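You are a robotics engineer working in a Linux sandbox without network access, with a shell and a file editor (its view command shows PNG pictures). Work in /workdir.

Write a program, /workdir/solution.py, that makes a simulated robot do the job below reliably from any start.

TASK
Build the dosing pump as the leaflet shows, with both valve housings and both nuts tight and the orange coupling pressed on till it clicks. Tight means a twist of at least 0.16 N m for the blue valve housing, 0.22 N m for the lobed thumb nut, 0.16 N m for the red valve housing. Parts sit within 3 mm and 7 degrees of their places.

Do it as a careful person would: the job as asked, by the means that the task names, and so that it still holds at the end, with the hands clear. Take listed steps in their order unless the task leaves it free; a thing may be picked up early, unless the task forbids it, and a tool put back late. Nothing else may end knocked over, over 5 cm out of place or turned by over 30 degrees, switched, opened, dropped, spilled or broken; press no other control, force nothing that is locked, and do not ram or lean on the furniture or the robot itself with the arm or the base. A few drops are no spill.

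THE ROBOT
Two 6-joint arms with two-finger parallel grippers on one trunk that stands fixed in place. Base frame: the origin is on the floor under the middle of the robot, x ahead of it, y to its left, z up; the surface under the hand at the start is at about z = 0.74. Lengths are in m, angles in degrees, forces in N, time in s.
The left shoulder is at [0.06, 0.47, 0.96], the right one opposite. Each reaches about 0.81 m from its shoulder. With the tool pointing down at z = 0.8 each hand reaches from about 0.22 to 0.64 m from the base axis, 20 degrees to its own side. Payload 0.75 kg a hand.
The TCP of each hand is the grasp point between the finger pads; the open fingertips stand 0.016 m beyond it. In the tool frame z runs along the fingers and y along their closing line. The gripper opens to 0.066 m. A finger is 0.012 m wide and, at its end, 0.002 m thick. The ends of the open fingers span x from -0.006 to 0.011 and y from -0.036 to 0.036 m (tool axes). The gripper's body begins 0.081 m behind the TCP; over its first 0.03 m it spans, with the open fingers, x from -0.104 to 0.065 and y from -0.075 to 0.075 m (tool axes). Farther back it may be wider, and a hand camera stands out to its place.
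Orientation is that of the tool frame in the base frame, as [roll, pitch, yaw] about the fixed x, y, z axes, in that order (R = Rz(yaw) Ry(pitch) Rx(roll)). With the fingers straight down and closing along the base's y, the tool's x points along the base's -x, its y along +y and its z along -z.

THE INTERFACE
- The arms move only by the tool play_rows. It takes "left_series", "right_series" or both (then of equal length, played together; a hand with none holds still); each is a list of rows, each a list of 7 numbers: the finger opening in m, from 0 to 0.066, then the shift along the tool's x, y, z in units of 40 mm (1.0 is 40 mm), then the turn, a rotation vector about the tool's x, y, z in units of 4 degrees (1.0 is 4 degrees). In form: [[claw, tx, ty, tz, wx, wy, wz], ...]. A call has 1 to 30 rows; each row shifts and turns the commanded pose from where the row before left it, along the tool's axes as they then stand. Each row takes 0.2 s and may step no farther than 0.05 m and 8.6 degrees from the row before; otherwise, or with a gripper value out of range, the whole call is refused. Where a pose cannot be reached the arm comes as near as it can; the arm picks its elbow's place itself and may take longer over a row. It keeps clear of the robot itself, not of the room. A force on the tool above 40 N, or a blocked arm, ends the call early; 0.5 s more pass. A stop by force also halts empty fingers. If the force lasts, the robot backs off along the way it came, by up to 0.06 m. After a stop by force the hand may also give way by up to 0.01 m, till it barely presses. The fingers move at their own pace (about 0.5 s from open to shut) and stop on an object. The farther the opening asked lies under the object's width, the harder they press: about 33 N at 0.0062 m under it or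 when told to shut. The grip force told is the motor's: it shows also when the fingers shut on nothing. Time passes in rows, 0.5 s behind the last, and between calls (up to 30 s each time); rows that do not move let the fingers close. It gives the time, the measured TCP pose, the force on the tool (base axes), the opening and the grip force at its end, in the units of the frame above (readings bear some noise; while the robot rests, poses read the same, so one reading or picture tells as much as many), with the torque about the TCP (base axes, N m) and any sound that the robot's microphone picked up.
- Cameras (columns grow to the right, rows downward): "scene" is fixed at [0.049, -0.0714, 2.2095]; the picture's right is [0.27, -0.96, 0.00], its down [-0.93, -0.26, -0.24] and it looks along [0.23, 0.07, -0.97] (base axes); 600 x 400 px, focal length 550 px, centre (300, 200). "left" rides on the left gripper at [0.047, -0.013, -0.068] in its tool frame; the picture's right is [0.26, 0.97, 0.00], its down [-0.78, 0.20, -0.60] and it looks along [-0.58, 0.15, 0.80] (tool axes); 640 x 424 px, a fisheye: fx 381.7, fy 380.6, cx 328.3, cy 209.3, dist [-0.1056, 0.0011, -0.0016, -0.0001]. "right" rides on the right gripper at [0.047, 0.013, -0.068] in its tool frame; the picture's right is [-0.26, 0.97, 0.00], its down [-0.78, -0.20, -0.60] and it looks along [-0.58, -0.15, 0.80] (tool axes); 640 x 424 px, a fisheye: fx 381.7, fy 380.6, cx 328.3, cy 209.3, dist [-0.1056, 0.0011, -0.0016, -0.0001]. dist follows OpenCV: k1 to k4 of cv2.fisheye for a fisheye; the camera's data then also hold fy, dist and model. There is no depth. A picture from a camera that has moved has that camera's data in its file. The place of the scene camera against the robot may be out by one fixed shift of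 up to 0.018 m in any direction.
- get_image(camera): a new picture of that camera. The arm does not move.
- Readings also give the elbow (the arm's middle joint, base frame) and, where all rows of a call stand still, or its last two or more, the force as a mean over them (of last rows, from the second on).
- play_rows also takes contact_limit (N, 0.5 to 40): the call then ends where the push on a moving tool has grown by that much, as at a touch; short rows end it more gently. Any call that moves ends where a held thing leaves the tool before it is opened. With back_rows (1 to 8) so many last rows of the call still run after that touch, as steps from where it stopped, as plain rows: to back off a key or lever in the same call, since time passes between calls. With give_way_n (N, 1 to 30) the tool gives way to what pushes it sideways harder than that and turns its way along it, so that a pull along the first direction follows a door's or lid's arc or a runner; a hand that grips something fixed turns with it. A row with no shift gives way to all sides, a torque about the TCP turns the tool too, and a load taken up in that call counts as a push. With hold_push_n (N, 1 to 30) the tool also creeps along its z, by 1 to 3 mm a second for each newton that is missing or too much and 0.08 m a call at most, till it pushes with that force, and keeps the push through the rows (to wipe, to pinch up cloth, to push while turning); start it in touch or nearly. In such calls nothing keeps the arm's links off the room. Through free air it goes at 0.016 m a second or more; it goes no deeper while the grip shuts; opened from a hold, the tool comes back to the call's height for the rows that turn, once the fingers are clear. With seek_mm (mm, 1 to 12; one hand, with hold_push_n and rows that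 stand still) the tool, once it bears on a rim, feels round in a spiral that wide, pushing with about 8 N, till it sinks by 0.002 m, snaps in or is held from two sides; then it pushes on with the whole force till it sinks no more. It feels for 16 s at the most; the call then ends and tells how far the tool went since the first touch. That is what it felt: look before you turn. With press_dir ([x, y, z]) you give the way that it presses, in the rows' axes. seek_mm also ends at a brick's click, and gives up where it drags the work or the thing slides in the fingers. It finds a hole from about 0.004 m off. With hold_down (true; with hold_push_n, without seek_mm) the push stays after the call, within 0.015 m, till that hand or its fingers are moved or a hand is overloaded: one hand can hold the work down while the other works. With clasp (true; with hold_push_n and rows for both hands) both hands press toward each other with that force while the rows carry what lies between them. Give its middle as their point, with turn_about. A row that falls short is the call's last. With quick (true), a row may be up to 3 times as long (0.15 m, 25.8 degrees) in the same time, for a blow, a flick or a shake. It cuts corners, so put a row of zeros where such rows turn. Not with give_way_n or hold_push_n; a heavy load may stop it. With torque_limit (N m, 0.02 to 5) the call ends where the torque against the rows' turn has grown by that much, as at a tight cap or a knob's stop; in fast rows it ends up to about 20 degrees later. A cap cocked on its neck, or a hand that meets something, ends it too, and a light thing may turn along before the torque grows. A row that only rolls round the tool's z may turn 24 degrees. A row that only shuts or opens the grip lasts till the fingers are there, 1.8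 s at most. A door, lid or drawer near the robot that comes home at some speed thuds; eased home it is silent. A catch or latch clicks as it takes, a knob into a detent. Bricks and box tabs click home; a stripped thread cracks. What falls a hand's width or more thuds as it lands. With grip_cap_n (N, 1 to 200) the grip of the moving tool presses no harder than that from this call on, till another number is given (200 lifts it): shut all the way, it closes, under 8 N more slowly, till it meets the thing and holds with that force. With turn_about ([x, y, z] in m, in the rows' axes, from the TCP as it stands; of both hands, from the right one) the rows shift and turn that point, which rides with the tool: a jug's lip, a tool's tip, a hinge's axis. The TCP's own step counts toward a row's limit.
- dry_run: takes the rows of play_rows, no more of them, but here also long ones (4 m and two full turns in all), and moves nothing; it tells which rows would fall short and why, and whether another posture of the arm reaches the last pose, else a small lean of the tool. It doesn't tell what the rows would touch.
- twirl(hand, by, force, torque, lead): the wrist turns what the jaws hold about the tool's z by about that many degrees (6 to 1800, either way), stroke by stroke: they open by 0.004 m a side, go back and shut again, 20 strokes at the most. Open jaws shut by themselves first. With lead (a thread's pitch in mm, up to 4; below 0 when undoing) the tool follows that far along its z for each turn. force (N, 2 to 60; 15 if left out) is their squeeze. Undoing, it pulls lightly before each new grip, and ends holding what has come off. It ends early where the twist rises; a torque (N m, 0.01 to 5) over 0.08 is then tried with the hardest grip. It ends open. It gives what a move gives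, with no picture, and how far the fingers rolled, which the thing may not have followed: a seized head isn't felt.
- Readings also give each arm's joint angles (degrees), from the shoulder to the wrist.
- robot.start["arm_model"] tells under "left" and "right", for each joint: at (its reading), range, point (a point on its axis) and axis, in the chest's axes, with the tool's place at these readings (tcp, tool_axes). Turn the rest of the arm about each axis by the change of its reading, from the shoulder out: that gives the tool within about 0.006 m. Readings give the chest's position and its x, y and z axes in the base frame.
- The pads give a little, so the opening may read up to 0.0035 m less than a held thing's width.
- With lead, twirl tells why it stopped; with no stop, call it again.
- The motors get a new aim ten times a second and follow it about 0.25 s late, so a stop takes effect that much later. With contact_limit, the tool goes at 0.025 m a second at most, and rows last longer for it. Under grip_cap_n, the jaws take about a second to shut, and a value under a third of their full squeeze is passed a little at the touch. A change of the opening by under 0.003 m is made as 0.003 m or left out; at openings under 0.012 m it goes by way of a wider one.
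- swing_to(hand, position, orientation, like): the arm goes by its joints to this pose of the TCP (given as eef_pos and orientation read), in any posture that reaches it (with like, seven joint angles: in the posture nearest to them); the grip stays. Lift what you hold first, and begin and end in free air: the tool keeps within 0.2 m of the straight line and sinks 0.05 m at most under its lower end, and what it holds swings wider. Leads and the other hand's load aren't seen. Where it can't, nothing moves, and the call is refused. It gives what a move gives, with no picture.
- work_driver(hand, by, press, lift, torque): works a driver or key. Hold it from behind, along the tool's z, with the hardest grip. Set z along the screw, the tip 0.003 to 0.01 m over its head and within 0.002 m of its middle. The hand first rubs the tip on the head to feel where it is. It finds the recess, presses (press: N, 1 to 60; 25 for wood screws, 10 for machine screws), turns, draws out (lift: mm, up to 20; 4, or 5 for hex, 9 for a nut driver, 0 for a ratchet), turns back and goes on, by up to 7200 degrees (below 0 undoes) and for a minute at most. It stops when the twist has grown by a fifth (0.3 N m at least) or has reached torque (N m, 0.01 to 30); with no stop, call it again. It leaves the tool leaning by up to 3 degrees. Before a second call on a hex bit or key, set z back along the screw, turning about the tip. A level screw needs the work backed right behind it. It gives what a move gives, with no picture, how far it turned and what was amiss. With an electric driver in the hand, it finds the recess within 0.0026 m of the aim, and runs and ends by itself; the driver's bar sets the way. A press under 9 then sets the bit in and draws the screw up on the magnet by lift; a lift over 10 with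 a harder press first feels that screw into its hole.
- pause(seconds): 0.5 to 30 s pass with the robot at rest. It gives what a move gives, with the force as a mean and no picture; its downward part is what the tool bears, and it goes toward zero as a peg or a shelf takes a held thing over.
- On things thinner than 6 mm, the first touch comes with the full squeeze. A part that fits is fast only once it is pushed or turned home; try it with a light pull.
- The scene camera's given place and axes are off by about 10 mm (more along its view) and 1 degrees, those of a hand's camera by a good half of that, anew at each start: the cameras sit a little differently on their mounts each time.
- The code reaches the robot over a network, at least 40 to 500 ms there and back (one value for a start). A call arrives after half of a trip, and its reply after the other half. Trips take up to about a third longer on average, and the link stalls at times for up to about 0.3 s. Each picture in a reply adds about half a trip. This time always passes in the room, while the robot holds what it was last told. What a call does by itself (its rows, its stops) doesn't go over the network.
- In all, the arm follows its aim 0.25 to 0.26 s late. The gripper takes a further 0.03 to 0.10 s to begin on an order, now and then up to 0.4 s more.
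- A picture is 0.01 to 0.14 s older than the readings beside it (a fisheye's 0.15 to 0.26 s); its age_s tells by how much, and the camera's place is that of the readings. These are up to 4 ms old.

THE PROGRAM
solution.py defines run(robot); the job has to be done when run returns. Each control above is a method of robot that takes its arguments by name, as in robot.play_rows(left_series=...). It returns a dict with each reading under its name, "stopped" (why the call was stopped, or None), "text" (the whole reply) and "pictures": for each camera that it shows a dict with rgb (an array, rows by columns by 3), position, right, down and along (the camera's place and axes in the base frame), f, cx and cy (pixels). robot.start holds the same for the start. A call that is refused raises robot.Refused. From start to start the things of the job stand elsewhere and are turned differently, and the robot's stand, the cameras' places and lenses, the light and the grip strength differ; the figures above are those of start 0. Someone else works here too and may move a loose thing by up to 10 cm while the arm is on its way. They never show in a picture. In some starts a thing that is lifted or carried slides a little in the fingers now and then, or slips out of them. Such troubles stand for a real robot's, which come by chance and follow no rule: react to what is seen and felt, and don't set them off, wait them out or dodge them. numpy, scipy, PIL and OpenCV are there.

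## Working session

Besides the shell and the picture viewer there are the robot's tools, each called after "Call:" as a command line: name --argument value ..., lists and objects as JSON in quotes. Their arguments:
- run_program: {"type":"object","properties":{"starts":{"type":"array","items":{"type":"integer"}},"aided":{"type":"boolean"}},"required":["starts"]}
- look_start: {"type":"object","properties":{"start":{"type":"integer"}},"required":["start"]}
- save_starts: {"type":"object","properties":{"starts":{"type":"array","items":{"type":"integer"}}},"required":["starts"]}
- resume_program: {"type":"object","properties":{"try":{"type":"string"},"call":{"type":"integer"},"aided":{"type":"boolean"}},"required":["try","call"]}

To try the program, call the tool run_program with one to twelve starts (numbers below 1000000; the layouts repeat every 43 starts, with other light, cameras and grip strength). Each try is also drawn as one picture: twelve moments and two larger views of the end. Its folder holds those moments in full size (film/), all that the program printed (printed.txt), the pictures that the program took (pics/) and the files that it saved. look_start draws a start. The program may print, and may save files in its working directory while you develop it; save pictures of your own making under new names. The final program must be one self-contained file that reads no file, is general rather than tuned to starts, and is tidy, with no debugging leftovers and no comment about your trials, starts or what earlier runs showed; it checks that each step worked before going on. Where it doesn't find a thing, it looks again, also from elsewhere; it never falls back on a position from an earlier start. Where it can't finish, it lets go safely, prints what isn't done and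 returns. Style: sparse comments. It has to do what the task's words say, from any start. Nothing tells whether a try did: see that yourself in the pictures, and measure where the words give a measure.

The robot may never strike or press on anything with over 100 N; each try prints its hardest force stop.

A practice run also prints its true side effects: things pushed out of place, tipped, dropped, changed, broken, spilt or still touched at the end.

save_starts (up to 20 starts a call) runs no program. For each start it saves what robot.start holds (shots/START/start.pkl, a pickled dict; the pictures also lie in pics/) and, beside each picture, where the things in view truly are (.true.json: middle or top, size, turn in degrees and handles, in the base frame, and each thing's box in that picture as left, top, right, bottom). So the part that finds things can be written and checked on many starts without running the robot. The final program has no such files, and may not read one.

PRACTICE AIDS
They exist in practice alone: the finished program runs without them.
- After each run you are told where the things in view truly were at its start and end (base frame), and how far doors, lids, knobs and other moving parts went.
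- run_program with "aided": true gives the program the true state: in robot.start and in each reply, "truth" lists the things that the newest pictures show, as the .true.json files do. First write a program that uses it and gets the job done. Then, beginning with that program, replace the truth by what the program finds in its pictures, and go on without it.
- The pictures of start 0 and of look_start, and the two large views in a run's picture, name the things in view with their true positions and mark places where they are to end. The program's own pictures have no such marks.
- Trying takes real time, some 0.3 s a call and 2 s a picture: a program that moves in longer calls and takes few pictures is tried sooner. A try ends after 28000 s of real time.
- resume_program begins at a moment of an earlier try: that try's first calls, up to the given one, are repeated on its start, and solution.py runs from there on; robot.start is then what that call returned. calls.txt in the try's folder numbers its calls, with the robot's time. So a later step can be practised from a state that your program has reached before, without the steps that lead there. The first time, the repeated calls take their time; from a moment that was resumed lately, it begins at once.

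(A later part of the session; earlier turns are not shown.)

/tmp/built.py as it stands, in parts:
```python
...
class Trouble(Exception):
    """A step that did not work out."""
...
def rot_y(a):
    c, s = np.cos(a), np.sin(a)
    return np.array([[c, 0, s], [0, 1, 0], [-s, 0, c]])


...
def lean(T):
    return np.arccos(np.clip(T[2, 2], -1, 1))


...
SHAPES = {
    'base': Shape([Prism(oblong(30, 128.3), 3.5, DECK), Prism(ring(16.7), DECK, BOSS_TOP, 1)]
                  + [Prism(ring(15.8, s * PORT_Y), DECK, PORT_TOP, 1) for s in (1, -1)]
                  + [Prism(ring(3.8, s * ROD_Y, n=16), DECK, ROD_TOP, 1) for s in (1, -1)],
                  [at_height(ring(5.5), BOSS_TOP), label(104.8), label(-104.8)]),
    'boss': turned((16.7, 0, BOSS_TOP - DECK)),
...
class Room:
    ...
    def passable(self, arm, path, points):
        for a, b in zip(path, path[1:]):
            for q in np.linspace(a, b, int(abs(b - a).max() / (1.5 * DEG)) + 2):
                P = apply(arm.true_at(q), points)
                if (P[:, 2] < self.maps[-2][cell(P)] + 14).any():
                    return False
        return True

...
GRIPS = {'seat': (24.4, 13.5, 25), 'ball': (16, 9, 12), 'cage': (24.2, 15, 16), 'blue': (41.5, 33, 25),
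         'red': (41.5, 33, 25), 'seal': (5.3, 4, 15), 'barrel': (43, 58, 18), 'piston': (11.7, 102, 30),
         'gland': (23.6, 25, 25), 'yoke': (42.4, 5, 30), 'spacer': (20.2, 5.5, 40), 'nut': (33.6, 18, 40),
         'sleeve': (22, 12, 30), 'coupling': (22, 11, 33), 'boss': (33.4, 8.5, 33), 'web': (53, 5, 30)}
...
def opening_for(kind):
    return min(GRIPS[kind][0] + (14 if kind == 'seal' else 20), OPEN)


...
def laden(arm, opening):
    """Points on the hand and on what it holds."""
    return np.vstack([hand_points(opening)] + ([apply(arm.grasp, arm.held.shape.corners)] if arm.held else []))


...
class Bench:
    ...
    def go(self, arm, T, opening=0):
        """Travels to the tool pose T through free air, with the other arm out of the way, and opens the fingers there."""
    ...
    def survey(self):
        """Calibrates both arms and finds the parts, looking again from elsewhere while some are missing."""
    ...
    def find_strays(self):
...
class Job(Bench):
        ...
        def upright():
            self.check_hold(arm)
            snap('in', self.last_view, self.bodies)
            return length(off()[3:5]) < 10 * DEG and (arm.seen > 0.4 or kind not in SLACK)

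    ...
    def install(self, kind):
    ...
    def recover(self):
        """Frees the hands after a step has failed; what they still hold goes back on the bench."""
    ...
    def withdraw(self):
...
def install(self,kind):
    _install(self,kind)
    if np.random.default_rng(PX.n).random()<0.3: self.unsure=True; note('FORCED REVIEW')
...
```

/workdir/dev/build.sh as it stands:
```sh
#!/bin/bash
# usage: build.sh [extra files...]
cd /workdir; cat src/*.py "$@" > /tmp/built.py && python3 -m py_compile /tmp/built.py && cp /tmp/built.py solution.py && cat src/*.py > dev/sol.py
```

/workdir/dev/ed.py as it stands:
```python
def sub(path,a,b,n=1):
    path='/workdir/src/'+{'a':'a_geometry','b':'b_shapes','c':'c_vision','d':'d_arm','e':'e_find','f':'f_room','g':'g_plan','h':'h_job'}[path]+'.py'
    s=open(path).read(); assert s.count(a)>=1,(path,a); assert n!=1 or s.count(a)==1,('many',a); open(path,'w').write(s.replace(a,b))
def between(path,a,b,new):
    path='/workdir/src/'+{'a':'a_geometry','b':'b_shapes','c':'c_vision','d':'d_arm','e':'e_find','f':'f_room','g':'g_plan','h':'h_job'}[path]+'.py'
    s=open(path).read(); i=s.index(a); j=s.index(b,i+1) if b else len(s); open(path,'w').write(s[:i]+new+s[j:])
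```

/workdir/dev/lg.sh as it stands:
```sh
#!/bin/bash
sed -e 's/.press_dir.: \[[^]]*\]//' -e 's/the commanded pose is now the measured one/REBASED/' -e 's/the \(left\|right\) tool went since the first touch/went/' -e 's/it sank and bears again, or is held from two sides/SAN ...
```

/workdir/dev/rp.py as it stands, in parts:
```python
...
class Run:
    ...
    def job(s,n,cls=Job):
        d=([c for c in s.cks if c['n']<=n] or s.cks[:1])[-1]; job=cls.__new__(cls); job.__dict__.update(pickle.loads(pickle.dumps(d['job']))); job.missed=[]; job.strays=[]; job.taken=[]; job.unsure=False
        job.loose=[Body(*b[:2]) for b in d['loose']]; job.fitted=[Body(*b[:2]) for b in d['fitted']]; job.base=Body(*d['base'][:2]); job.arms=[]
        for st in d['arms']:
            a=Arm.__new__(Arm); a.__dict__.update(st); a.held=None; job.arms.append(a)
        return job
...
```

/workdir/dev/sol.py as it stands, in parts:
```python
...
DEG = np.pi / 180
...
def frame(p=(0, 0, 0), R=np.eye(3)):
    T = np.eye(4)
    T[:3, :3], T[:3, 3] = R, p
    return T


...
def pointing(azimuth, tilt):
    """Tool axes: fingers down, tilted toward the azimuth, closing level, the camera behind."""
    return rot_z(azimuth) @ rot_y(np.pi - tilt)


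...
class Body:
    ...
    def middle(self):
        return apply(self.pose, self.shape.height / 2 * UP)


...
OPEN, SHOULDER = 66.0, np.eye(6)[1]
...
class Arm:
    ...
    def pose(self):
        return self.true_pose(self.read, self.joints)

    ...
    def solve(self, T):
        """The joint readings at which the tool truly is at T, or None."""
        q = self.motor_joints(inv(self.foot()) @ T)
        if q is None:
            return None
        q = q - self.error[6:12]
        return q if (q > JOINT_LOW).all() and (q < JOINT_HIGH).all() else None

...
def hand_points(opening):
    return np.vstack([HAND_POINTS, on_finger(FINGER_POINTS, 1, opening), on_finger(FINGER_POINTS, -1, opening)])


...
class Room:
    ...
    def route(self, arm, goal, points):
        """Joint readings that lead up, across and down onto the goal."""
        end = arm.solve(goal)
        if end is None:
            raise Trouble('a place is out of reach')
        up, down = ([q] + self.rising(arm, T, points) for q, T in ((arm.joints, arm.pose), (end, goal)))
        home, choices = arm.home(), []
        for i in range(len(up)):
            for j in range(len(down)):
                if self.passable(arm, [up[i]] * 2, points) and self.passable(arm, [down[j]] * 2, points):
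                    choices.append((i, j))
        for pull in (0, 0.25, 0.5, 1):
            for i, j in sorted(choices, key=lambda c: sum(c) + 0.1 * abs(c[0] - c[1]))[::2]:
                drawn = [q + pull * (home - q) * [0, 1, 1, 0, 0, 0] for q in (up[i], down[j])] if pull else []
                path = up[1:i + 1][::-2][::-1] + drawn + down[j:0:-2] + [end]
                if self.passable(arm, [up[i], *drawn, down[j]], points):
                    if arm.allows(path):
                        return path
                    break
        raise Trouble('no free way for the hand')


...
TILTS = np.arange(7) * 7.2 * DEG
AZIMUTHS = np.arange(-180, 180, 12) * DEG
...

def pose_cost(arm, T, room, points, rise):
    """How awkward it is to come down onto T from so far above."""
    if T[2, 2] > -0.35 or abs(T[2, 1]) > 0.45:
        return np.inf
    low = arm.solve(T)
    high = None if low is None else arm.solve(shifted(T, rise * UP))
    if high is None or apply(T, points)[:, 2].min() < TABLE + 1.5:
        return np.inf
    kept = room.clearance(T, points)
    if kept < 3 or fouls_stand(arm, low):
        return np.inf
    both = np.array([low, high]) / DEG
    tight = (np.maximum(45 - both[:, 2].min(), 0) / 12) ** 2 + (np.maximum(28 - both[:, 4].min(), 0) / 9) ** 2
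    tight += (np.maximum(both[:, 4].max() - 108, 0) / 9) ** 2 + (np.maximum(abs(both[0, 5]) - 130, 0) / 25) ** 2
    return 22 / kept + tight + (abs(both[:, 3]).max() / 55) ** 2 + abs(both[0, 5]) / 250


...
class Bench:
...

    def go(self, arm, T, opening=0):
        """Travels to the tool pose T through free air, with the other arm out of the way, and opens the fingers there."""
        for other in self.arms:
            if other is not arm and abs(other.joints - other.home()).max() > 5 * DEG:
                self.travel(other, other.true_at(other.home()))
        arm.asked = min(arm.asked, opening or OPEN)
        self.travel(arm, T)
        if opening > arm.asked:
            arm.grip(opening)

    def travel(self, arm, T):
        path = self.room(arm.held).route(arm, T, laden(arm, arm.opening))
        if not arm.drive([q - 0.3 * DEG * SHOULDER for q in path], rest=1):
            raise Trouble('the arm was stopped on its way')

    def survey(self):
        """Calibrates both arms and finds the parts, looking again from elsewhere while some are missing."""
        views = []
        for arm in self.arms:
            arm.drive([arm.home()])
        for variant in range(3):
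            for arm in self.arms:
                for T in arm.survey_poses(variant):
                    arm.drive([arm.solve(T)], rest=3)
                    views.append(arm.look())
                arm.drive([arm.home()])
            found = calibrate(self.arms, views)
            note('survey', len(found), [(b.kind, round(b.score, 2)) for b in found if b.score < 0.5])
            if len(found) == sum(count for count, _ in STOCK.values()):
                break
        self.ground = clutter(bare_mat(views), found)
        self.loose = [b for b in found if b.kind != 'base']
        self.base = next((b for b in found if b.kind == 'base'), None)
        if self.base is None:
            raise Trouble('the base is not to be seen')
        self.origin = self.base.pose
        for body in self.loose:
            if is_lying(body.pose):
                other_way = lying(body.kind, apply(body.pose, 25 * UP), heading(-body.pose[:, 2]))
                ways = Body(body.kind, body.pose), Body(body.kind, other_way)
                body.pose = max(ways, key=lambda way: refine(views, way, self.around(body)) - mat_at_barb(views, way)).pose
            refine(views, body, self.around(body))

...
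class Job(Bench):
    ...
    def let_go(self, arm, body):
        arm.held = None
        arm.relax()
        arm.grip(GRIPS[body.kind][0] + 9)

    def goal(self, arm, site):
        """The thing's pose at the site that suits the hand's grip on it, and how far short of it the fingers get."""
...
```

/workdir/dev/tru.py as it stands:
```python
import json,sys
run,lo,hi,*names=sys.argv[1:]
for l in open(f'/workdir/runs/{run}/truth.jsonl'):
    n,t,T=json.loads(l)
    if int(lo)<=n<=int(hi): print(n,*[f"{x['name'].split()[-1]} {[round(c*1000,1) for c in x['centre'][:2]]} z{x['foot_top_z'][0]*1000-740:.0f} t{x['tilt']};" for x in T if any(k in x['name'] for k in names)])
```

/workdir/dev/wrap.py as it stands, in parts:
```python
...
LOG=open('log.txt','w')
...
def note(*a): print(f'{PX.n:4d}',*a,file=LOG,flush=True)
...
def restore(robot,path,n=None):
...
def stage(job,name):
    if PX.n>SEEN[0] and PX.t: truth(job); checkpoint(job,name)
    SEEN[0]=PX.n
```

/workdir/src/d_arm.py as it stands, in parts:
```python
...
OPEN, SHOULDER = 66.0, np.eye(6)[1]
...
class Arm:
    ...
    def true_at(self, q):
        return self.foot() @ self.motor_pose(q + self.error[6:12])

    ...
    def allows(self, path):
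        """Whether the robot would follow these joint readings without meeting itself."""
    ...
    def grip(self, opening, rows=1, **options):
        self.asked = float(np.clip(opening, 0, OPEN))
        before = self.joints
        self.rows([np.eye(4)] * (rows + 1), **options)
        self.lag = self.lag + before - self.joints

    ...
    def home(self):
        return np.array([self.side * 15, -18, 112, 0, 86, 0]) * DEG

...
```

```bash
cd /workdir; cat dev/rp.py; cat dev/m_rev.py dev/m.py dev/m2.py; cat dev/fake.py | head -60; ls runs/060_start160/film; ls runs/060_start160/pics | grep -E "^07[12]"
```

```text
# replays pictures of a run
from fake import *
import json,glob,os,sol
class Run:
    def __init__(s,name):
        s.dir=f'/workdir/runs/{name}'
        pics=sorted([p for p in glob.glob(s.dir+'/pics/*.png') if not p.split('/')[-1].startswith('000')],key=lambda p:int(p.split('/')[-1].split('_')[0]))
        tr=[json.loads(l) for l in open(s.dir+'/truth.jsonl')]
        s.pic={t[0]:p for p,t in zip(pics,tr)}; s.truth={t[0]:t[2] for t in tr}
        s.cks=sorted((pickle.load(open(p,'rb')) for p in glob.glob(s.dir+'/ck_*.pkl')),key=lambda d:d['n'])
        s.log=[l.rstrip('\n') for l in open(s.dir+'/log.txt')]
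    def job(s,n,cls=Job):
        d=([c for c in s.cks if c['n']<=n] or s.cks[:1])[-1]; job=cls.__new__(cls); job.__dict__.update(pickle.loads(pickle.dumps(d['job']))); job.missed=[]; job.strays=[]; job.taken=[]; job.unsure=False
        job.loose=[Body(*b[:2]) for b in d['loose']]; job.fitted=[Body(*b[:2]) for b in d['fitted']]; job.base=Body(*d['base'][:2]); job.arms=[]
        for st in d['arms']:
            a=Arm.__new__(Arm); a.__dict__.update(st); a.held=None; job.arms.append(a)
        return job
    def view(s,job,n,opening=66):
        p=s.pic[n]; pic=json.load(open(p[:-4]+'.json')); pic['rgb']=cv2.imread(p)[...,::-1].copy(); arm=job.arms['right' in p.split('/')[-1]]
        arm.read=camera_frame(pic)@inv(arm.mount); arm.joints=arm.motor_joints(arm.read); arm.opening=opening
        return View(arm,pic)
_install=Job.install
def install(self,kind):
    _install(self,kind)
    if np.random.default_rng(PX.n).random()<0.3: self.unsure=True; note('FORCED REVIEW')
Job.install=install
_run=run
def run(robot):
    global PX
    PX=Proxy(robot); note('START clock',time.strftime('%H:%M:%S')); _run(PX)
def main(job):
    try:
        job.build(); print('The pump is built.')
    except Trouble as trouble: print('Stopped',trouble)
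    finally: job.withdraw()
def run(robot):
    job=restore(robot,'/workdir/runs/055_start71/ck_survey.pkl',54)
    arm=job.arms[1]; arm.note(robot.start); job.arms[0].note(robot.start); arm.lag=np.zeros(6); arm.asked=0
    arm.grip(0,grip_cap_n=33); note(arm.opening,arm.force)
    for shift,up in (((-14,14,0),3),((14,20,0),3),((0,-34,0),3),((20,25,0),5)):
        start=arm.pose
        goal=shifted(arm.pose,np.array(shift)+up*UP)
        for _ in range(20):
            miss=gap(arm.pose,goal)
            aim=arm.solve(nudged(arm.pose,miss*min(0.6,8/length(miss[:3]))))
            if length(miss[:2])<4 or aim is None or not arm.command([aim+arm.lag],speed=6): break
            note(shift,(gap(start,arm.pose)/[1,1,1,DEG,DEG,DEG]).round(1),arm.force,(arm.lag/DEG).round(1))
        arm.command([arm.joints]); note('end',(gap(start,arm.pose)/[1,1,1,DEG,DEG,DEG]).round(1),arm.force)
        arm.press(1); note('down',(gap(start,arm.pose)/[1,1,1,DEG,DEG,DEG]).round(1),arm.force)
    LOG.flush(); print(open('log.txt').read())
import sys,pickle,time; sys.path.insert(0,'/workdir/dev')
from sol import *
np.set_printoptions(precision=2,suppress=True,linewidth=200)
class Fake:
    def __init__(s,start): s.start=start
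NAMES={'valve seat':'seat','valve ball':'ball','ball cage':'cage','brass spacer':'spacer','barrel seal':'seal','pump barrel':'barrel','pump piston':'piston','rod gland':'gland','pump yoke':'yoke','stroke sleeve':'sleeve','blue valve housing':'blue','red valve housing':'red','lobed thumb nut':'nut'}
def load(path):
    s,rec=pickle.load(open(path,'rb')); r=Fake(s); arms={n:Arm(r,n) for n in ('left','right')}; views=[]; truth={}
    for n,reply,pic,tr in rec:
        a=arms[n]; a.note(reply)
        if a.mount is None: a.mount=inv(a.read)@camera_frame(pic)
        views.append(View(a,pic))
        for t in tr or []: truth[tuple(t['centre'])]=(NAMES.get(t['name'],t['name']),np.array(t['centre'])*1000,t)
    return list(arms.values()),views,list(truth.values())
def draw(view,bodies,up=1,box=None,hid=False):
    im=view.rgb.copy()
    if hid: im[view.hidden]=im[view.hidden]//2+np.uint8([60,0,60])
    o=np.zeros(2)
    if box is not None: im=im[box[1]:box[3],box[0]:box[2]]; o=np.array(box[:2])
    im=cv2.resize(im,None,fx=up,fy=up,interpolation=cv2.INTER_CUBIC)
    for b in bodies:
        P,_=b.shape.outline(apply(inv(b.pose),view.eye),3*view.scale(b.middle)); P=apply(b.pose,P); P=P[view.shows(P,[x for x in bodies if x is not b])]
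        for u in (view.project(P)-o+0.5)*up-0.5: cv2.circle(im,tuple(np.int32(np.round(u))),1 if up>1 else 0,(255,0,255),-1)
    return im
def save(ims,cols,path='/tmp/a.png',flip=True,scale=1):
    h=max(i.shape[0] for i in ims); w=max(i.shape[1] for i in ims); W=np.zeros((h*((len(ims)+cols-1)//cols),w*cols,3),np.uint8)
    for k,i in enumerate(ims): W[k//cols*h:k//cols*h+i.shape[0],k%cols*w:k%cols*w+i.shape[1]]=i[::-1,::-1] if flip else i
    cv2.imwrite(path,cv2.resize(W,None,fx=scale,fy=scale,interpolation=cv2.INTER_AREA)[...,::-1])
00_0s.png
01_55s.png
02_136s.png
03_264s.png
04_408s.png
05_628s.png
06_858s.png
07_1057s.png
08_1309s.png
09_1796s.png
10_2209s.png
11_2688s.png
071_right.json
071_right.png
```

```bash
cd /workdir/dev; cat ../src/*.py > sol.py; cat > t_w.py <<'E'
from rp import *
r=Run('060_start160'); job=r.job(710)
for a in job.arms: print(a.name,(a.joints/DEG).round(),a.pose[:3,3].round())
for b in job.bodies: print(b.kind,b.middle.round())
body=[b for b in job.fitted if b.kind=='seal'][0]; top=body.pose[2,3]+body.shape.height
room, points, options = job.room(), hand_points(OPEN), []
for arm, azimuth, tilt in product(job.arms, AZIMUTHS, TILTS):
    axes = pointing(azimuth, tilt)
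    T = frame(body.middle - axes[:, 2] * (top + 45 - body.middle[2]) / np.cos(tilt), axes)
    options.append((pose_cost(arm, T, room, points, 20) + (tilt / (25 * DEG)) ** 2, arm, T,azimuth/DEG,tilt/DEG))
for c,a,T,az,ti in sorted(options,key=front)[:5]:
    a.allows=lambda p:True
    print(round(c,2),a.name,T[:3,3].round(),az,ti,(a.solve(T)/DEG).round())
    print([(q/DEG).round() for q in room.route(a,T,points)])
E
python3 t_w.py; ls ../runs/060_start160/pics | tail -5; grep -n "" ../runs/060_start160/calls.txt | sed -n 1,3p
```

```text
left [ 15. -18. 112.  -1.  85.   1.] [ 305.  546. 1038.]
right [  17.   40.   88.   23.   90. -150.] [ 388. -283.  829.]
nut [ 345. -517.  752.]
yoke [ 525. -213.  745.]
gland [ 461. -653.  757.]
sleeve [ 271. -433.  751.]
nut [ 558. -451.  752.]
spacer [ 493. -483.  746.]
spacer [ 500. -399.  746.]
coupling [ 480. -300.  753.]
barrel [ 240. -162.  777.]
piston [ 339. -697.  806.]
seat [ 378. -399.  785.]
seat [ 375. -195.  785.]
ball [ 378. -399.  797.]
ball [ 375. -195.  797.]
cage [ 378. -399.  802.]
cage [ 375. -195.  803.]
blue [ 375. -195.  796.]
red [ 378. -399.  804.]
seal [ 377. -297.  773.]
base [ 377. -297.  816.]
4.96 right [ 385. -323.  822.] 108.0 28.8 [   9.   20.  119.   34.   52. -125.]
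[array([  17.,   37.,   88.,   24.,   92., -149.]), array([  17.,   33.,   87.,   24.,   97., -146.]), array([  17.,   30.,   84.,   24.,  102., -144.]), array([   9.,    7.,  113.,   28.,   67., -113.]), array([   9.,   12.,  116.,   30.,   60., -117.]), array([   9.,   17.,  118.,   33.,   54., -122.]), array([   9.,   20.,  119.,   34.,   52., -125.])]
4.98 right [ 368. -272.  822.] -72.0 28.8 [ 47.  26. 108. -31.  63. 135.]
[array([  17.,   35.,   87.,   24.,   94., -147.]), array([  17.,   31.,   85.,   24.,   99., -145.]), array([  17.,   28.,   83.,   25.,  105., -142.]), array([ 47.,  12.,  99., -28.,  84., 124.]), array([ 47.,  15., 103., -28.,  78., 127.]), array([ 47.,  19., 106., -29.,  72., 130.]), array([ 47.,  23., 108., -30.,  66., 133.]), array([ 47.,  26., 108., -31.,  63., 135.])]
5.01 right [ 366. -263.  822.] -72.0 36.0 [ 50.  30. 105. -35.  70. 140.]
[array([  17.,   37.,   88.,   24.,   92., -149.]), array([  17.,   33.,   87.,   24.,   97., -146.]), array([  17.,   30.,   84.,   24.,  102., -144.]), array([  17.,   27.,   81.,   25.,  107., -141.]), array([ 50.,  14.,  94., -33.,  92., 126.]), array([ 50.,  17.,  99., -33.,  86., 130.]), array([ 50.,  20., 102., -33.,  80., 133.]), array([ 50.,  25., 104., -34.,  75., 136.]), array([ 50.,  30., 105., -35.,  70., 140.])]
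5.4 right [ 368. -323.  822.] 72.0 28.8 [  12.   10.  136.   52.   30. -107.]
[array([  17.,   35.,   87.,   24.,   94., -147.]), array([  17.,   31.,   85.,   24.,   99., -145.]), array([  17.,   28.,   83.,   25.,  105., -142.]), array([ 12.,   3., 134.,  42.,  36., -96.]), array([  12.,   10.,  136.,   52.,   30., -107.])]
5.49 right [ 403. -297.  822.] -180.0 28.8 [  22.   36.   89.    8.   81. -162.]
[array([  17.,   37.,   88.,   24.,   92., -149.]), array([  17.,   33.,   87.,   24.,   97., -146.]), array([  17.,   30.,   84.,   24.,  102., -144.]), array([  17.,   27.,   81.,   25.,  107., -141.]), array([  17.,   25.,   76.,   26.,  113., -137.]), array([  22.,   36.,   89.,    8.,   81., -162.])]
988_right.png
995_right.json
995_right.png
997_right.json
997_right.png
1:1 4.4 s play_rows
2:2 7.0 s play_rows
3:3 9.5 s play_rows
```

View /workdir/runs/060_start160/film/08_1309s.png

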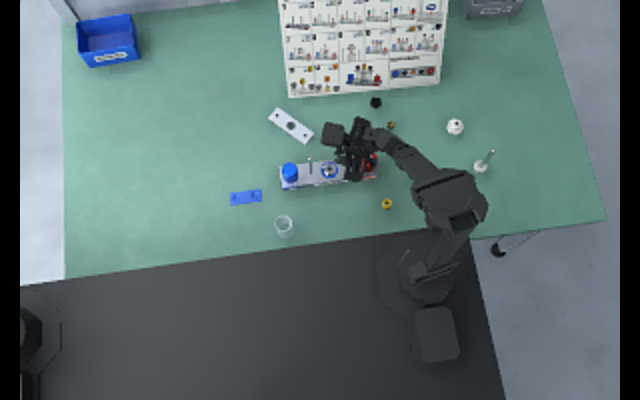

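```bash
cd /workdir; cp -r src src_060; cat dev/ed.py; grep -n "opening_for\|\.route(\|self.travel(\|self.go(" src/*.py | cut -c1-170
```

```text
def sub(path,a,b,n=1):
    path='/workdir/src/'+{'a':'a_geometry','b':'b_shapes','c':'c_vision','d':'d_arm','e':'e_find','f':'f_room','g':'g_plan','h':'h_job'}[path]+'.py'
    s=open(path).read(); assert s.count(a)>=1,(path,a); assert n!=1 or s.count(a)==1,('many',a); open(path,'w').write(s.replace(a,b))
def between(path,a,b,new):
    path='/workdir/src/'+{'a':'a_geometry','b':'b_shapes','c':'c_vision','d':'d_arm','e':'e_find','f':'f_room','g':'g_plan','h':'h_job'}[path]+'.py'
    s=open(path).read(); i=s.index(a); j=s.index(b,i+1) if b else len(s); open(path,'w').write(s[:i]+new+s[j:])
src/g_plan.py:56:def opening_for(kind):
src/g_plan.py:83:        self.points = hand_points(GRIPS[kind][0] + 8 if self.on_base else opening_for(kind))
src/h_job.py:85:                self.travel(other, other.true_at(other.home()))
src/h_job.py:87:        self.travel(arm, T)
src/h_job.py:92:        path = self.room(arm.held).route(arm, T, laden(arm, arm.opening))
src/h_job.py:164:                    self.go(arm, T, OPEN)
src/h_job.py:180:                self.go(arm, T, 0 if arm.held else OPEN)
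src/h_job.py:231:                    self.go(arm, T, opening)
src/h_job.py:295:            self.go(arm, shifted(plain(body) @ move.grip, hover(body.kind, body.pose) * UP), opening)
src/h_job.py:314:        self.get_round(body, move, opening_for(body.kind))
src/h_job.py:358:        self.go(arm, shifted(goal, 25 * UP) @ inv(arm.grasp))
src/h_job.py:422:            self.go(arm, shifted(self.spot(0, DECK) @ move.grip, 30 * UP), GRIPS['boss'][0] + 16)
src/h_job.py:580:        self.go(arm, aim(top) @ inv(arm.grasp))
src/h_job.py:584:                self.go(arm, aim(top) @ inv(arm.grasp))
src/h_job.py:602:                self.go(arm, aim(top) @ inv(arm.grasp))
src/h_job.py:667:                    self.go(arm, above, GRIPS[body.kind][0] + 9)
src/h_job.py:731:            self.go(arm, shifted(press_pose(body, *way), 18 * UP))
src/h_job.py:874:                self.travel(arm, arm.true_at(arm.home()))
```

```bash
cd /workdir/dev; cat > e_tmp.py <<'E'
from ed import *
between('h','    def go(self, arm, T, opening=0):','    def survey(self):','''    def go(self, arm, T, opening=0):
        """Travels to the tool pose T through free air, with the other arm out of the way."""
        for other in self.arms:
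            if other is not arm and abs(other.joints - other.home()).max() > 5 * DEG:
                self.travel(other, other.true_at(other.home()))
        self.travel(arm, T, opening)

    def travel(self, arm, T, opening=0):
        """The fingers take another opening only where they are above all things."""
        def drive(path):
            if path and not arm.drive([q - 0.3 * DEG * SHOULDER for q in path], rest=1):
                raise Trouble('the arm was stopped on its way')

        openings = [arm.opening] + [opening] * (opening not in (0, arm.asked))
        over, down = self.room(arm.held).route(arm, T, np.vstack([laden(arm, each) for each in openings]))
        if len(openings) > 1:
            drive(over)
            arm.grip(opening)
            drive(down)
        else:
            drive(over + down)

''')
sub('f','''        """Joint readings that lead up, across and down onto the goal."""''','''        """Joint readings that lead up and across, and those that lead down from there onto the goal."""''')
sub('f','''                path = up[1:i + 1][::-2][::-1] + drawn + down[j:0:-2] + [end]
                if self.passable(arm, [up[i], *drawn, down[j]], points):
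                    if arm.allows(path):
                        return path
''','''                over, rest = up[1:i + 1][::-2][::-1] + drawn + [down[j]], (down[j:0:-2] + [end])[1:]
                if self.passable(arm, [up[i], *drawn, down[j]], points):
                    if arm.allows(over + rest):
                        return over, rest
''')
between('g','def opening_for(kind):','def pose_cost(','''def opening_for(kind, pose):
    """The fingers have to pass the gland's flange unless it stands upright."""
    width = 2 * SHAPES[kind].radius if kind == 'gland' and lean(pose) > 0.5 else GRIPS[kind][0]
    return min(width + (14 if kind == 'seal' else 20), OPEN)


''')
sub('g','else opening_for(kind))','else opening_for(kind, pose))')
sub('h','opening_for(body.kind))','opening_for(body.kind, body.pose))')
sub('h','''        arm.grip(GRIPS[body.kind][0] + 9)

    def goal''','''        arm.grip(max(GRIPS[body.kind][0], arm.opening * (arm.asked == 0)) + 9)

    def goal''')
E
python3 e_tmp.py; cd ..; cat src/e_find.py | sed -n 1,400p
```

```text
# ---------------------------------------------------------------- finding things

# kind: how many there are, their colour
STOCK = {'cage': (2, 'teal'), 'coupling': (1, 'orange'), 'sleeve': (1, 'yellow'), 'spacer': (2, 'yellow'),
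         'nut': (2, 'dark'), 'seal': (1, 'blue'), 'blue': (1, 'blue'), 'red': (1, 'red'), 'base': (1, 'pale'),
         'yoke': (1, 'pale'), 'gland': (1, 'pale'), 'piston': (1, 'pale'), 'barrel': (1, 'clear'),
         'seat': (2, 'pale'), 'ball': (2, 'pale')}
NAMES = {kind: kind + ' housing' * (kind in ('blue', 'red')) for kind in STOCK}
LANDMARKS = ('cage', 'coupling', 'sleeve', 'spacer', 'nut', 'seal', 'gland', 'seat')
# The leans at which a thing that has fallen can come to rest, besides upright.
LEANS = {'seat': (90, 180), 'cage': (90, 180), 'blue': (90, 180), 'red': (90, 180), 'coupling': (90, 180),
         'barrel': (90,), 'spacer': (90,), 'sleeve': (90,), 'piston': (96.4,), 'gland': (90, 118.4, 180), 'nut': (64, 90, 180)}
FLAT = np.array([15, 15, 0.01, 1e-4, 1e-4, 0.3])


def standing(p, yaw=0.0):
    return frame((p[0], p[1], TABLE), rot_z(yaw))


def lying(kind, p, yaw, lean=90 * DEG):
    shape, axes = SHAPES[kind], rot_z(yaw) @ rot_y(lean)
    heart = axes[:, 2] * min(shape.height / 2, 25)
    return frame((p[0] - heart[0], p[1] - heart[1], TABLE - (shape.corners @ axes[2]).min()), axes)


def fallen(kind, p):
    """The poses other than upright in which a thing can rest at p."""
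    return [lying(kind, p, yaw * DEG, lean * DEG) for lean in LEANS.get(kind, ())
            for yaw in range(0, 360 if lean < 180 else 1, 10 if kind == 'piston' else 20)]


class Patch:
    """How well a thing's silhouette agrees with the colours of one picture."""

    def __init__(self, view, body):
        self.share = self.score = self.weight = self.clear = self.own = 0.0
        self.gone = False
        uv = view.project(apply(body.pose, body.shape.corners))
        if not view.within(view.project(body.middle), -30):
            return
        band = int(np.clip(4 / view.scale(body.middle), 3, 12))
        origin = np.int32(uv.min(0)) - band - 2
        size = np.int32(uv.max(0)) + band + 3 - origin
        shape = np.zeros(size[::-1], np.uint8)
        prisms = body.shape.prisms[:1] if body.kind in ('red', 'base') else body.shape.prisms
        for prism in prisms:
            view.paint(shape, apply(body.pose, prism.corners), origin, bent=len(prism.poly) == 4)
        if body.kind == 'seal':
            holes = [np.zeros_like(shape) for _ in range(2)]
            for hole, z in zip(holes, (1, body.shape.height - 1)):
                view.paint(hole, apply(body.pose, body.shape.marks[0] * [1, 1, 0] + z * UP), origin)
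            shape &= 1 - (holes[0] & holes[1])
        around = cv2.dilate(shape, cv2.getStructuringElement(cv2.MORPH_ELLIPSE, (2 * band + 1,) * 2)) > shape
        open_, own, mat = (crop(m, origin, size) for m in
                           (~view.hidden, view.colour[STOCK[body.kind][1]], view.colour['mat']))
        inside, around = (shape > 0) & open_, around & open_
        if inside.sum() < 15 or around.sum() < 15:
            return
        self.share, self.clear, self.own = inside.sum() / shape.sum(), mat[around].mean(), own[inside].mean()
        self.score = (self.own + 1 - mat[inside].mean()) / 2 - own[around].mean() - 0.3 * (1 - self.clear)
        self.gone = min(self.share, self.clear, mat[inside].mean()) > 0.93 and view.scale(body.middle) < 0.9
        self.weight = self.share ** 2 / view.scale(body.middle) if self.share > 0.4 else 0.0


def crop(mask, origin, size):
    out = np.zeros(size[::-1], bool)
    low, high = np.maximum(origin, 0), np.minimum(origin + size, mask.shape[::-1])
    if (high > low).all():
        out[low[1] - origin[1]:high[1] - origin[1], low[0] - origin[0]:high[0] - origin[0]] = \
            mask[low[1]:high[1], low[0]:high[0]]
    return out


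def best_views(views, body, count):
    return sorted(views, key=lambda view: -Patch(view, body).weight)[:count]


def agreement(views, body):
    """The silhouette's score over the pictures, minding most those in which nothing is in the way."""
    patches = [Patch(view, body) for view in views]
    weight = np.array([p.weight * (0.15 + p.clear) for p in patches])
    return weight @ [p.score for p in patches] / (weight.sum() + 0.05)


def climb(views, body, steps):
    """Slides and turns the thing on the bench to where its silhouette agrees best."""
    views = best_views(views, body, 5)
    moves = [np.eye(6)[0], np.eye(6)[1]]
    if body.kind in ('base', 'yoke') or is_lying(body.pose):
        moves.append(np.eye(6)[5] / max(body.shape.radius, body.shape.height / 3))
    best = agreement(views, body)
    for step in steps:
        for _ in range(8):
            before = best
            for move in moves:
                for sign in (1, -1):
                    middle = frame(body.middle)
                    trial = Body(body.kind, nudged(middle, sign * step * move) @ inv(middle) @ body.pose)
                    score = agreement(views, trial)
                    if score > best:
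                        best, body.pose = score, trial.pose
                        break
            if best == before:
                break
    return best


def mat_at_barb(views, body):
    """How much of the mat shows where the red housing's barb would be."""
    barb = apply(body.pose, np.linspace(54, 66, 7)[:, None] * UP)
    return np.mean([view.pick(view.colour['mat'], view.project(barb)) for view in best_views(views, body, 4)])


def refine(views, body, others):
    """Fits a thing on the bench to its edges; tells how well they agree."""
    def support(pose):
        return np.mean([Sight.of(view, Body(body.kind, pose), 2.5, others).support(pose) for view in views])

    views = best_views(views, body, 4)
    doubt = FLAT * [0.4, 0.4, 1, 1, 1, 1 if body.kind in ('nut', 'yoke') or is_lying(body.pose) else 1e-3]
    spins = np.arange(0, 72, 12) * DEG if body.kind == 'nut' else [0]
    probes = [Body(body.kind, body.pose @ frame(R=rot_z(spin))) for spin in spins]
    for probe in probes:
        fit(views, probe, doubt, others, (8, 4, 2.5))
    body.pose = max((probe.pose for probe in probes), key=support)
    return support(body.pose)


def way_up(views, body, others):
    """Finds in which way a thing that may have fallen has come to rest; tells how well its edges agree."""
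    probes = [Body(body.kind, pose) for pose in [body.pose, standing(body.middle)] + fallen(body.kind, body.middle)]
    distinct, ranked = [], []
    for probe in sorted(probes, key=lambda probe: -climb(views, probe, (4, 1.5))):
        if len(distinct) < 8 and all(length(probe.pose[:3, 2] - axis) > 0.35 for axis in distinct):
            distinct.append(probe.pose[:3, 2])
            refine(views, probe, others)
            alone = {view: Body(body.kind, probe.pose) for view in views}
            support = np.mean([fit([v], b, spread(0.7, 0.3), others, (4, 2.5))[0].support(b.pose) for v, b in alone.items()])
            # The few edges of an upturned seat fit an upright one too.
            handicap = 0.4 * (body.kind == 'seat' and probe.pose[2, 2] < -0.9)
            ranked.append((support + agreement(views, probe) - handicap, support, probe.pose))
    note('  ways', *['%.0f/%.0f %.2f %.2f;' % (lean(T) / DEG, heading(T[:, 2]) / DEG, s, t - s) for t, s, T in sorted(ranked, key=front, reverse=True)[:5]])
    _, support, body.pose = max(ranked, key=front)
    return support


def guesses(view, kind, anyhow=False):
    """Places where a patch of the picture might be a thing of this kind, with their scores."""
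    shape = SHAPES[kind]
    mask = cv2.morphologyEx(np.uint8(view.colour[STOCK[kind][1]] & ~view.hidden), cv2.MORPH_CLOSE, np.ones((3, 3)))
    out = []
    for contour in cv2.findContours(mask, cv2.RETR_LIST, cv2.CHAIN_APPROX_NONE)[0]:
        moments = cv2.moments(contour)
        if moments['m00'] < 25 or cv2.contourArea(contour, True) > 0:
            continue
        z = TABLE + {'base': 20, 'red': 21, 'piston': 40}.get(kind, shape.height / 2)
        p = view.ground(np.array([moments['m10'], moments['m01']]) / moments['m00'], z)
        area = moments['m00'] * view.scale(p) ** 2 / shape.area
        if not (172 < p[0] < 850 and abs(p[1]) < 750 and 0.25 < area < 3):
            continue
        rim = view.ground(contour[:, 0], z)[:, :2]
        if kind in ('base', 'yoke'):
            centre, sides, angle = cv2.minAreaRect(np.float32(rim))
            yaw = wrap(2 * (angle * DEG + (sides[0] > sides[1]) * np.pi / 2)) / 2
            poses = [standing(centre, yaw)] + [standing(p, yaw * DEG) for yaw in range(-75, 91, 15)]
        elif kind == 'red':
            poses = [standing(p)] + [lying(kind, p, yaw * DEG) for yaw in range(0, 180, 15)]
        elif kind == 'piston':
            foot = view.ground(contour[:, 0], TABLE)
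            near = foot[length(foot - view.eye).argmin()]
            poses = [standing(near + shape.radius * unit((near - view.eye) * [1, 1, 0]))]
        else:
            poses = [standing(p)]
        poses += fallen(kind, p) if anyhow else []
        body = max((Body(kind, pose) for pose in poses), key=lambda b: Patch(view, b).score)
        patch = Patch(view, body)
        if patch.score > 0.15 and patch.clear > 0.3:
            out.append((patch, body))
    return out


def apart(a, b):
    """Whether two things on the bench leave each other room; a ball may lie inside the seal."""
    if {a.kind, b.kind} == {'ball', 'seal'}:
        return True
    for one, other in ((a, b), (b, a)):
        prism = one.shape.prisms[0]
        p = apply(inv(one.pose), other.middle)
        if lean(one.pose) < 0.5 and (prism.normal @ p[:2] - prism.offset).max() < 8:
            return False
    return length((a.middle - b.middle)[:2]) > 20


def search(views, kinds, known=(), ground=None):
    """The things of these kinds that the pictures show, best first; none where the ground is known to be taken."""
    found = []
    for kind in kinds:
        tried = []
        for _, body in sorted((g for view in views for g in guesses(view, kind, bool(known))), key=lambda g: -g[0].score):
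            if len(tried) > 12 or any(length(body.middle - p) < 6 for p in tried):
                continue
            tried.append(body.middle)
            if all(apart(body, other) for other in known) and agreement(views, body) > 0.1:
                climb(views, body, (8, 3, 1) if kind in ('base', 'yoke', 'piston') else (2, 1))
                tried.append(body.middle)
                found.append((agreement(views, body), body))
    chosen = []
    for score, body in sorted(found, key=lambda f: -f[0]):
        body.score = score
        others = list(known) + chosen
        free = body.middle[0] > 185 if ground is None else ground[cell(body.middle)] < TABLE + 10
        if (score > 0.3 and free and sum(b.kind == body.kind for b in others) < STOCK[body.kind][0]
                and all(apart(body, other) for other in others)):
            chosen.append(body)
    return chosen


# ---------------------------------------------------------------- calibration

def landmarks(views):
    """Things seen in several pictures, each with its edges there; needs no calibration."""
    groups = []
    seen = [(patch.score, view, body) for view in views for kind in LANDMARKS for patch, body in guesses(view, kind)
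            if patch.score > 0.55 and patch.share > 0.9]
    taken = []
    for _, view, body in sorted(seen, key=lambda s: -s[0]):
        if any(view is v and not apart(body, b) for v, b in taken):
            continue
        taken.append((view, body))
        sight = fit([view], body, FLAT)[0]
        for first, sights in groups:
            if first.kind == body.kind and length(first.middle - body.middle) < 35:
                sights.append(sight)
                break
        else:
            groups.append((body, [sight]))
    return [group for group in groups if len(group[1]) > 1]


def adjust(arms, groups, widths):
    """Finds the arms' errors and the things' places that agree best with the edges seen."""
    views = list({id(s.view): s.view for _, sights in groups for s in sights}.values())
    for width in widths:
        size = 18 * len(arms) + 6 * len(groups) + 6 * len(views)
        prior = np.r_[np.tile(ARM_DOUBT, len(arms)), np.tile(FLAT * [9, 9, 1, 1, 1, 1], len(groups)),
                      np.tile(spread(0.25, 0.06), len(views))] ** -2
        H, b = np.diag(prior), np.zeros(size)
        b[:18 * len(arms)] = -np.concatenate([arm.error for arm in arms]) * prior[:18 * len(arms)]
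        slopes = [view.arm.camera_slopes(view) for view in views]
        for k, (body, sights) in enumerate(groups):
            for sight in sights:
                sight.reweigh(body.pose, width)
                dH, db = sight.equations(body.pose)
                v, a = views.index(sight.view), arms.index(sight.view.arm)
                lever = -np.eye(6)
                lever[:3, 3:] = cross(np.eye(3), sight.view.eye - body.pose[:3, 3]).T
                J = np.hstack([lever @ slopes[v], np.eye(6), lever])
                at = np.r_[18 * a + np.arange(18), 18 * len(arms) + 6 * k + np.arange(6),
                           size - 6 * len(views) + 6 * v + np.arange(6)]
                trust = 2 / np.sqrt(len(sight.P) / 8 + 1)
                H[np.ix_(at, at)] += trust * J.T @ dH @ J
                b[at] += trust * J.T @ db
        x = np.linalg.solve(H, b)
        for a, arm in enumerate(arms):
            arm.error = arm.error + x[18 * a:18 * a + 18]
        for k, (body, _) in enumerate(groups):
            body.pose = nudged(body.pose, x[18 * len(arms) + 6 * k:][:6])
        for view in views:
            view.locate()


def calibrate(arms, views):
    """Works out the arms' errors from the pictures; tells the things that they show."""
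    # What the two arms see may come together only in a second round.
    for _ in range(0 if arms[0].calibrated else 2):
        adjust(arms, landmarks(views), (40, 20, 10, 6, 4, 2, 1.5))
    for arm in arms:
        arm.calibrated = True
    for reaches in ((6, 4), (3, 2)):
        for view in views:
            view.settle()
        found = search(views, list(STOCK))
        for reach in reaches:
            groups = [(b, [Sight.of(v, b, reach, found) for v in views if v.within(v.project(b.middle), -60)])
                      for b in found if b.kind not in ('red', 'ball', 'nut')]
            adjust(arms, [(b, [s for s in sights if len(s.P) > 8]) for b, sights in groups], (reach, reach / 2))
    return found
```

```bash
cd /workdir; cat > dev/m2.py <<'E'
def run(robot):
    job=restore(robot,'/workdir/runs/060_start136/ck_piston.pkl',799)
    for a in job.arms: a.note(robot.start); a.lag=np.zeros(6)
    arm=job.arms[1]; arm.asked=0; arm.held=[b for b in job.loose if b.kind=='gland'][0]; arm.grasp=frame((0,0,30),rot_y(np.pi))
    try:
        job.recover(); job.find_strays(); job.install('gland'); stage(job,'gland')
    except Trouble as t: print('T',t)
    job.withdraw()
    LOG.flush(); print(open('log.txt').read())
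E
echo $(( $(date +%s)+170*60 )) > dev/deadline; dev/build.sh dev/wrap.py dev/m2.py
```

```text
(no output)
```

Call:
resume_program --try "060_start136" --call 799 --aided true

```text
start 136: the program ran to its end; ended at 1281 s after 118 calls; force stops 0; side effects: none; picture: runs/061_start136/film.png
truly, at the start (base frame, m): valve seat middle [0.314, 0.424, 0.75], turned -123.0 degrees; valve ball middle [0.492, 0.406, 0.748], turned -3.0 degrees; ball cage middle [0.295, 0.006, 0.751], turned -88.0 degrees; brass spacer middle [0.518, -0.362, 0.745], turned -75.0 degrees; valve seat middle [0.395, 0.033, 0.75], turned -69.0 degrees; valve ball middle [0.57, -0.007, 0.748], turned 75.0 degrees; ball cage middle [0.381, 0.167, 0.751], turned 108.0 degrees; brass spacer middle [0.432, -0.177, 0.745], turned 156.0 degrees; barrel seal middle [0.635, 0.118, 0.744], turned -74.0 degrees; pump barrel middle [0.437, 0.397, 0.777], turned -22.0 degrees; pump piston middle [0.402, -0.04, 0.805], turned -163.0 degrees; rod gland middle [0.568, -0.485, 0.757], turned -155.0 degrees; pump yoke middle [0.324, -0.285, 0.745], turned -112.0 degrees; stroke sleeve middle [0.518, -0.25, 0.751], turned 80.0 degrees; blue valve housing middle [0.587, 0.413, 0.765], turned 101.0 degrees; lobed thumb nut middle [0.362, -0.161, 0.752], turned 48.0 degrees
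truly, at the end (base frame, m): valve seat middle [0.451, 0.119, 0.783], turned -86.0 degrees; ball cage middle [0.449, -0.085, 0.801], turned -99.0 degrees; brass spacer middle [0.518, -0.362, 0.745], turned -75.0 degrees; valve seat middle [0.449, -0.085, 0.783], turned -22.0 degrees; ball cage middle [0.45, 0.119, 0.801], turned 68.0 degrees; brass spacer middle [0.432, -0.177, 0.745], turned 156.0 degrees; barrel seal middle [0.449, 0.017, 0.772], turned 10.0 degrees; pump barrel middle [0.45, 0.017, 0.813], turned -82.0 degrees; pump piston middle [0.45, 0.018, 0.847], turned -144.0 degrees; rod gland middle [0.45, 0.018, 0.859], turned -114.0 degrees; pump yoke middle [0.324, -0.285, 0.745], turned -112.0 degrees; stroke sleeve middle [0.518, -0.25, 0.751], turned 80.0 degrees; blue valve housing middle [0.451, 0.119, 0.794], turned 89.0 degrees; lobed thumb nut middle [0.362, -0.161, 0.752], turned 48.0 degrees; red valve housing middle [0.449, -0.085, 0.803], turned -49.0 degrees; lobed thumb nut middle [0.444, -0.276, 0.752], turned 173.0 degrees
.1  0.  -0.1] [-3.8 -3.5  1.9]
 862   touch off [ 0.   1.2 -0.9] tilt [-0.   0.   0.1] F [-3.1 -3.7  2.7] t 1205.5
 866 MOVE gland right cost 13.7 at [326. -59. 762.] to [456.  13. 843.]
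 871   look gland support 0.76 patch 0.90 [6.2 1.1] tilt -25 [ 62.  58.  45.  -9. 100. -29.]
 874   look gland support 0.77 patch 0.90 [-0.2 -0.2] tilt -25 [ 61.  59.  42.  -8. 102. -28.]
 880   approach 7 [-0.5 -0.4 -0.1 -0.2  0.2  0.1] [ 0.  -1.7  0.8]
 882   shut 22.7 21.8 [0.3 0. ] [ 3.6  0.5 12.3]
 885   hold 22.7 n 388 support 0.97 [-0.   0.3  0.1] [-0. -0.  0.] est lean 90.5 foot [330.6 -77.5 786.7]
 885   short 0
 888   hold 22.7 n 388 support 0.79 [ 0.   0.3 -0. ] [-0.   0.1  0. ] est lean 0.9 foot [454.   15.  936.5]
 888   base support 0.00 n 0 [ 0.   0.  -0.3] z 0.0 yaw -0.8
 891   base support 0.75 n 48 [ 1.  -0.   0.1] z 0.4 yaw -0.8
 894   base support 0.26 n 11 [ 1.4  1.2 -0.2] z 0.2 yaw -0.8
 897   hold 22.7 n 388 support 0.78 [-0.   0.3  0. ] [-0.   0.1  0. ] est lean 0.2 foot [457.7  14.4 931.6]
 902   approach 6 [-0.7 -0.1  1.5  0.2 -0.  -0. ] [-0.7 -3.9  0.3]
 902   at off [ 0.3 -0.4 71. ] tilt [-0.2  0.   0. ] F [-0.7 -3.9  0.3] t 1252.5
 903   press off [ 1.6  2.9 32.4] tilt [-0.3 -0.5  0.4] F [-1.4 -0.3  6. ] t 1256.4
 904   press off [ 1.4  3.  30.3] tilt [-0.3 -0.5  0.5] F [-0.3  0.5  3.4] t 1259.8
 905     >> play_rows {'hold_push_n': 4, 'press_dir': [0.8850842817968488, 0.06398448642152131, 0.46101171309797595], 'seek_mm': 3} the right tool went since the first touch: [0.0, 0.0001, -0.0234] | stopped in row 3 (right hand): it sank and bears again, or is held from two sides; the commanded pose is now the measured one
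 905   seek off [1.2 3.1 6.3] tilt [-0.5 -0.3  0.6] F [-0.6 -2.4 -0.2] t 1263.8
 906   hold 22.7 n 388 support 0.70 [ 0.1  0.3 -0.1] [ 0.   0.3 -0. ] est lean 0.4 foot [458.1  15.5 849. ]
 907   press off [1.1 2.8 2.2] tilt [-0.3 -0.   0.4] F [-3.9 -5.7  3.4] t 1266.4
 908   hold 22.7 n 388 support 0.75 [-0.   0.2  0. ] [ 0.  0. -0.] est lean 0.3 foot [458.2  15.4 844.9]
 913   base support 0.49 n 571 [ 0.  -0.5  0.3] z 0.8 yaw -1.4
 913   gauge gland support 0.50 [ 0.1 -0.1 -0.5] z 102.0 own 1.00
 913   TRUTH seat [ -6. 106.] z33 t0; ball [ -6. 106.] z46 t17; cage [ -8. -98.] z50 t0; seat [ -8. -98.] z33 t0; ball [ -8. -98.] z47 t11; cage [ -7. 106.] z50 t0; seal [-8.  4.] z28 t0; barrel [-7.  4.] z36 t0; piston [-7.  5.] z42 t0; gland [-7.  5.] z102 t0; blue [ -6. 106.] z29 t0;
 913 CHECKPOINT gland t 1271.5 clock 02:57:34 cpu 21
```

```bash
cd /workdir; dev/lg.sh 061_start136 200 | head -24; python3 dev/tru.py 061_start136 800 890 gland | grep gland
```

```text
 829   found gland 8 [ 478. -141.  759.] score 0.85 False
 838   ways 180/66 0.83 0.71; 118/70 0.33 0.57; 118/98 0.33 0.55; 118/45 0.30 0.51; 90/-82 0.30 0.41;
 838 RELAY gland right cost 27.2 at [ 470. -143.  757.] to [326. -77. 762.] lean 90
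 843   look gland support 0.63 patch 0.52 [-0.3 -0.9] tilt 51 [  22.   37.  102.   82.   45. -126.]
 849   approach 7 [-0.8  0.2 -0.1 -0.1  0.1 -0. ] [-2.3 -2.   1.8]
 851   shut 40.6 23.1 [2.3 2.1] [ 1.   0.4 14.8]
 853   hold 40.6 n 399 support 0.94 [-0.  0.  0.] [ 0. -0. -0.] est lean 179.7 foot [ 471.9 -142.7  795.4]
 857   hold 40.6 n 399 support 0.58 [ 0.1 -0.1 -0.4] [ 0.  -0.6 -0. ] est lean 90.7 foot [329.9 -78.3 788.6]
 857   bare 1.00 of 38
 861   approach 5 [ 0.2 -0.7  0.3  0.1  0.  -0.1] [-3.8 -3.5  1.9]
 862   touch off [ 0.   1.2 -0.9] tilt [-0.   0.   0.1] F [-3.1 -3.7  2.7] t 1205.5
 866 MOVE gland right cost 13.7 at [326. -59. 762.] to [456.  13. 843.]
 871   look gland support 0.76 patch 0.90 [6.2 1.1] tilt -25 [ 62.  58.  45.  -9. 100. -29.]
 874   look gland support 0.77 patch 0.90 [-0.2 -0.2] tilt -25 [ 61.  59.  42.  -8. 102. -28.]
 880   approach 7 [-0.5 -0.4 -0.1 -0.2  0.2  0.1] [ 0.  -1.7  0.8]
 882   shut 22.7 21.8 [0.3 0. ] [ 3.6  0.5 12.3]
 885   hold 22.7 n 388 support 0.97 [-0.   0.3  0.1] [-0. -0.  0.] est lean 90.5 foot [330.6 -77.5 786.7]
 885   short 0
 888   hold 22.7 n 388 support 0.79 [ 0.   0.3 -0. ] [-0.   0.1  0. ] est lean 0.9 foot [454.   15.  936.5]
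 888   base support 0.00 n 0 [ 0.   0.  -0.3] z 0.0 yaw -0.8
 891   base support 0.75 n 48 [ 1.  -0.   0.1] z 0.4 yaw -0.8
 894   base support 0.26 n 11 [ 1.4  1.2 -0.2] z 0.2 yaw -0.8
 897   hold 22.7 n 388 support 0.78 [-0.   0.3  0. ] [-0.   0.1  0. ] est lean 0.2 foot [457.7  14.4 931.6]
 902   approach 6 [-0.7 -0.1  1.5  0.2 -0.  -0. ] [-0.7 -3.9  0.3]
851 gland [468.0, -138.0] z0 t180;
853 gland [468.0, -139.0] z21 t179;
857 gland [325.0, -57.0] z20 t90;
871 gland [328.0, -54.0] z-4 t90;
874 gland [328.0, -54.0] z-4 t90;
882 gland [329.0, -54.0] z-4 t90;
885 gland [327.0, -57.0] z20 t91;
888 gland [448.0, 19.0] z195 t1;
```

```bash
cd /workdir; echo $(( $(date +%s)+170*60 )) > dev/deadline; dev/build.sh dev/wrap.py dev/m.py dev/m_rev.py
```

```text
(no output)
```

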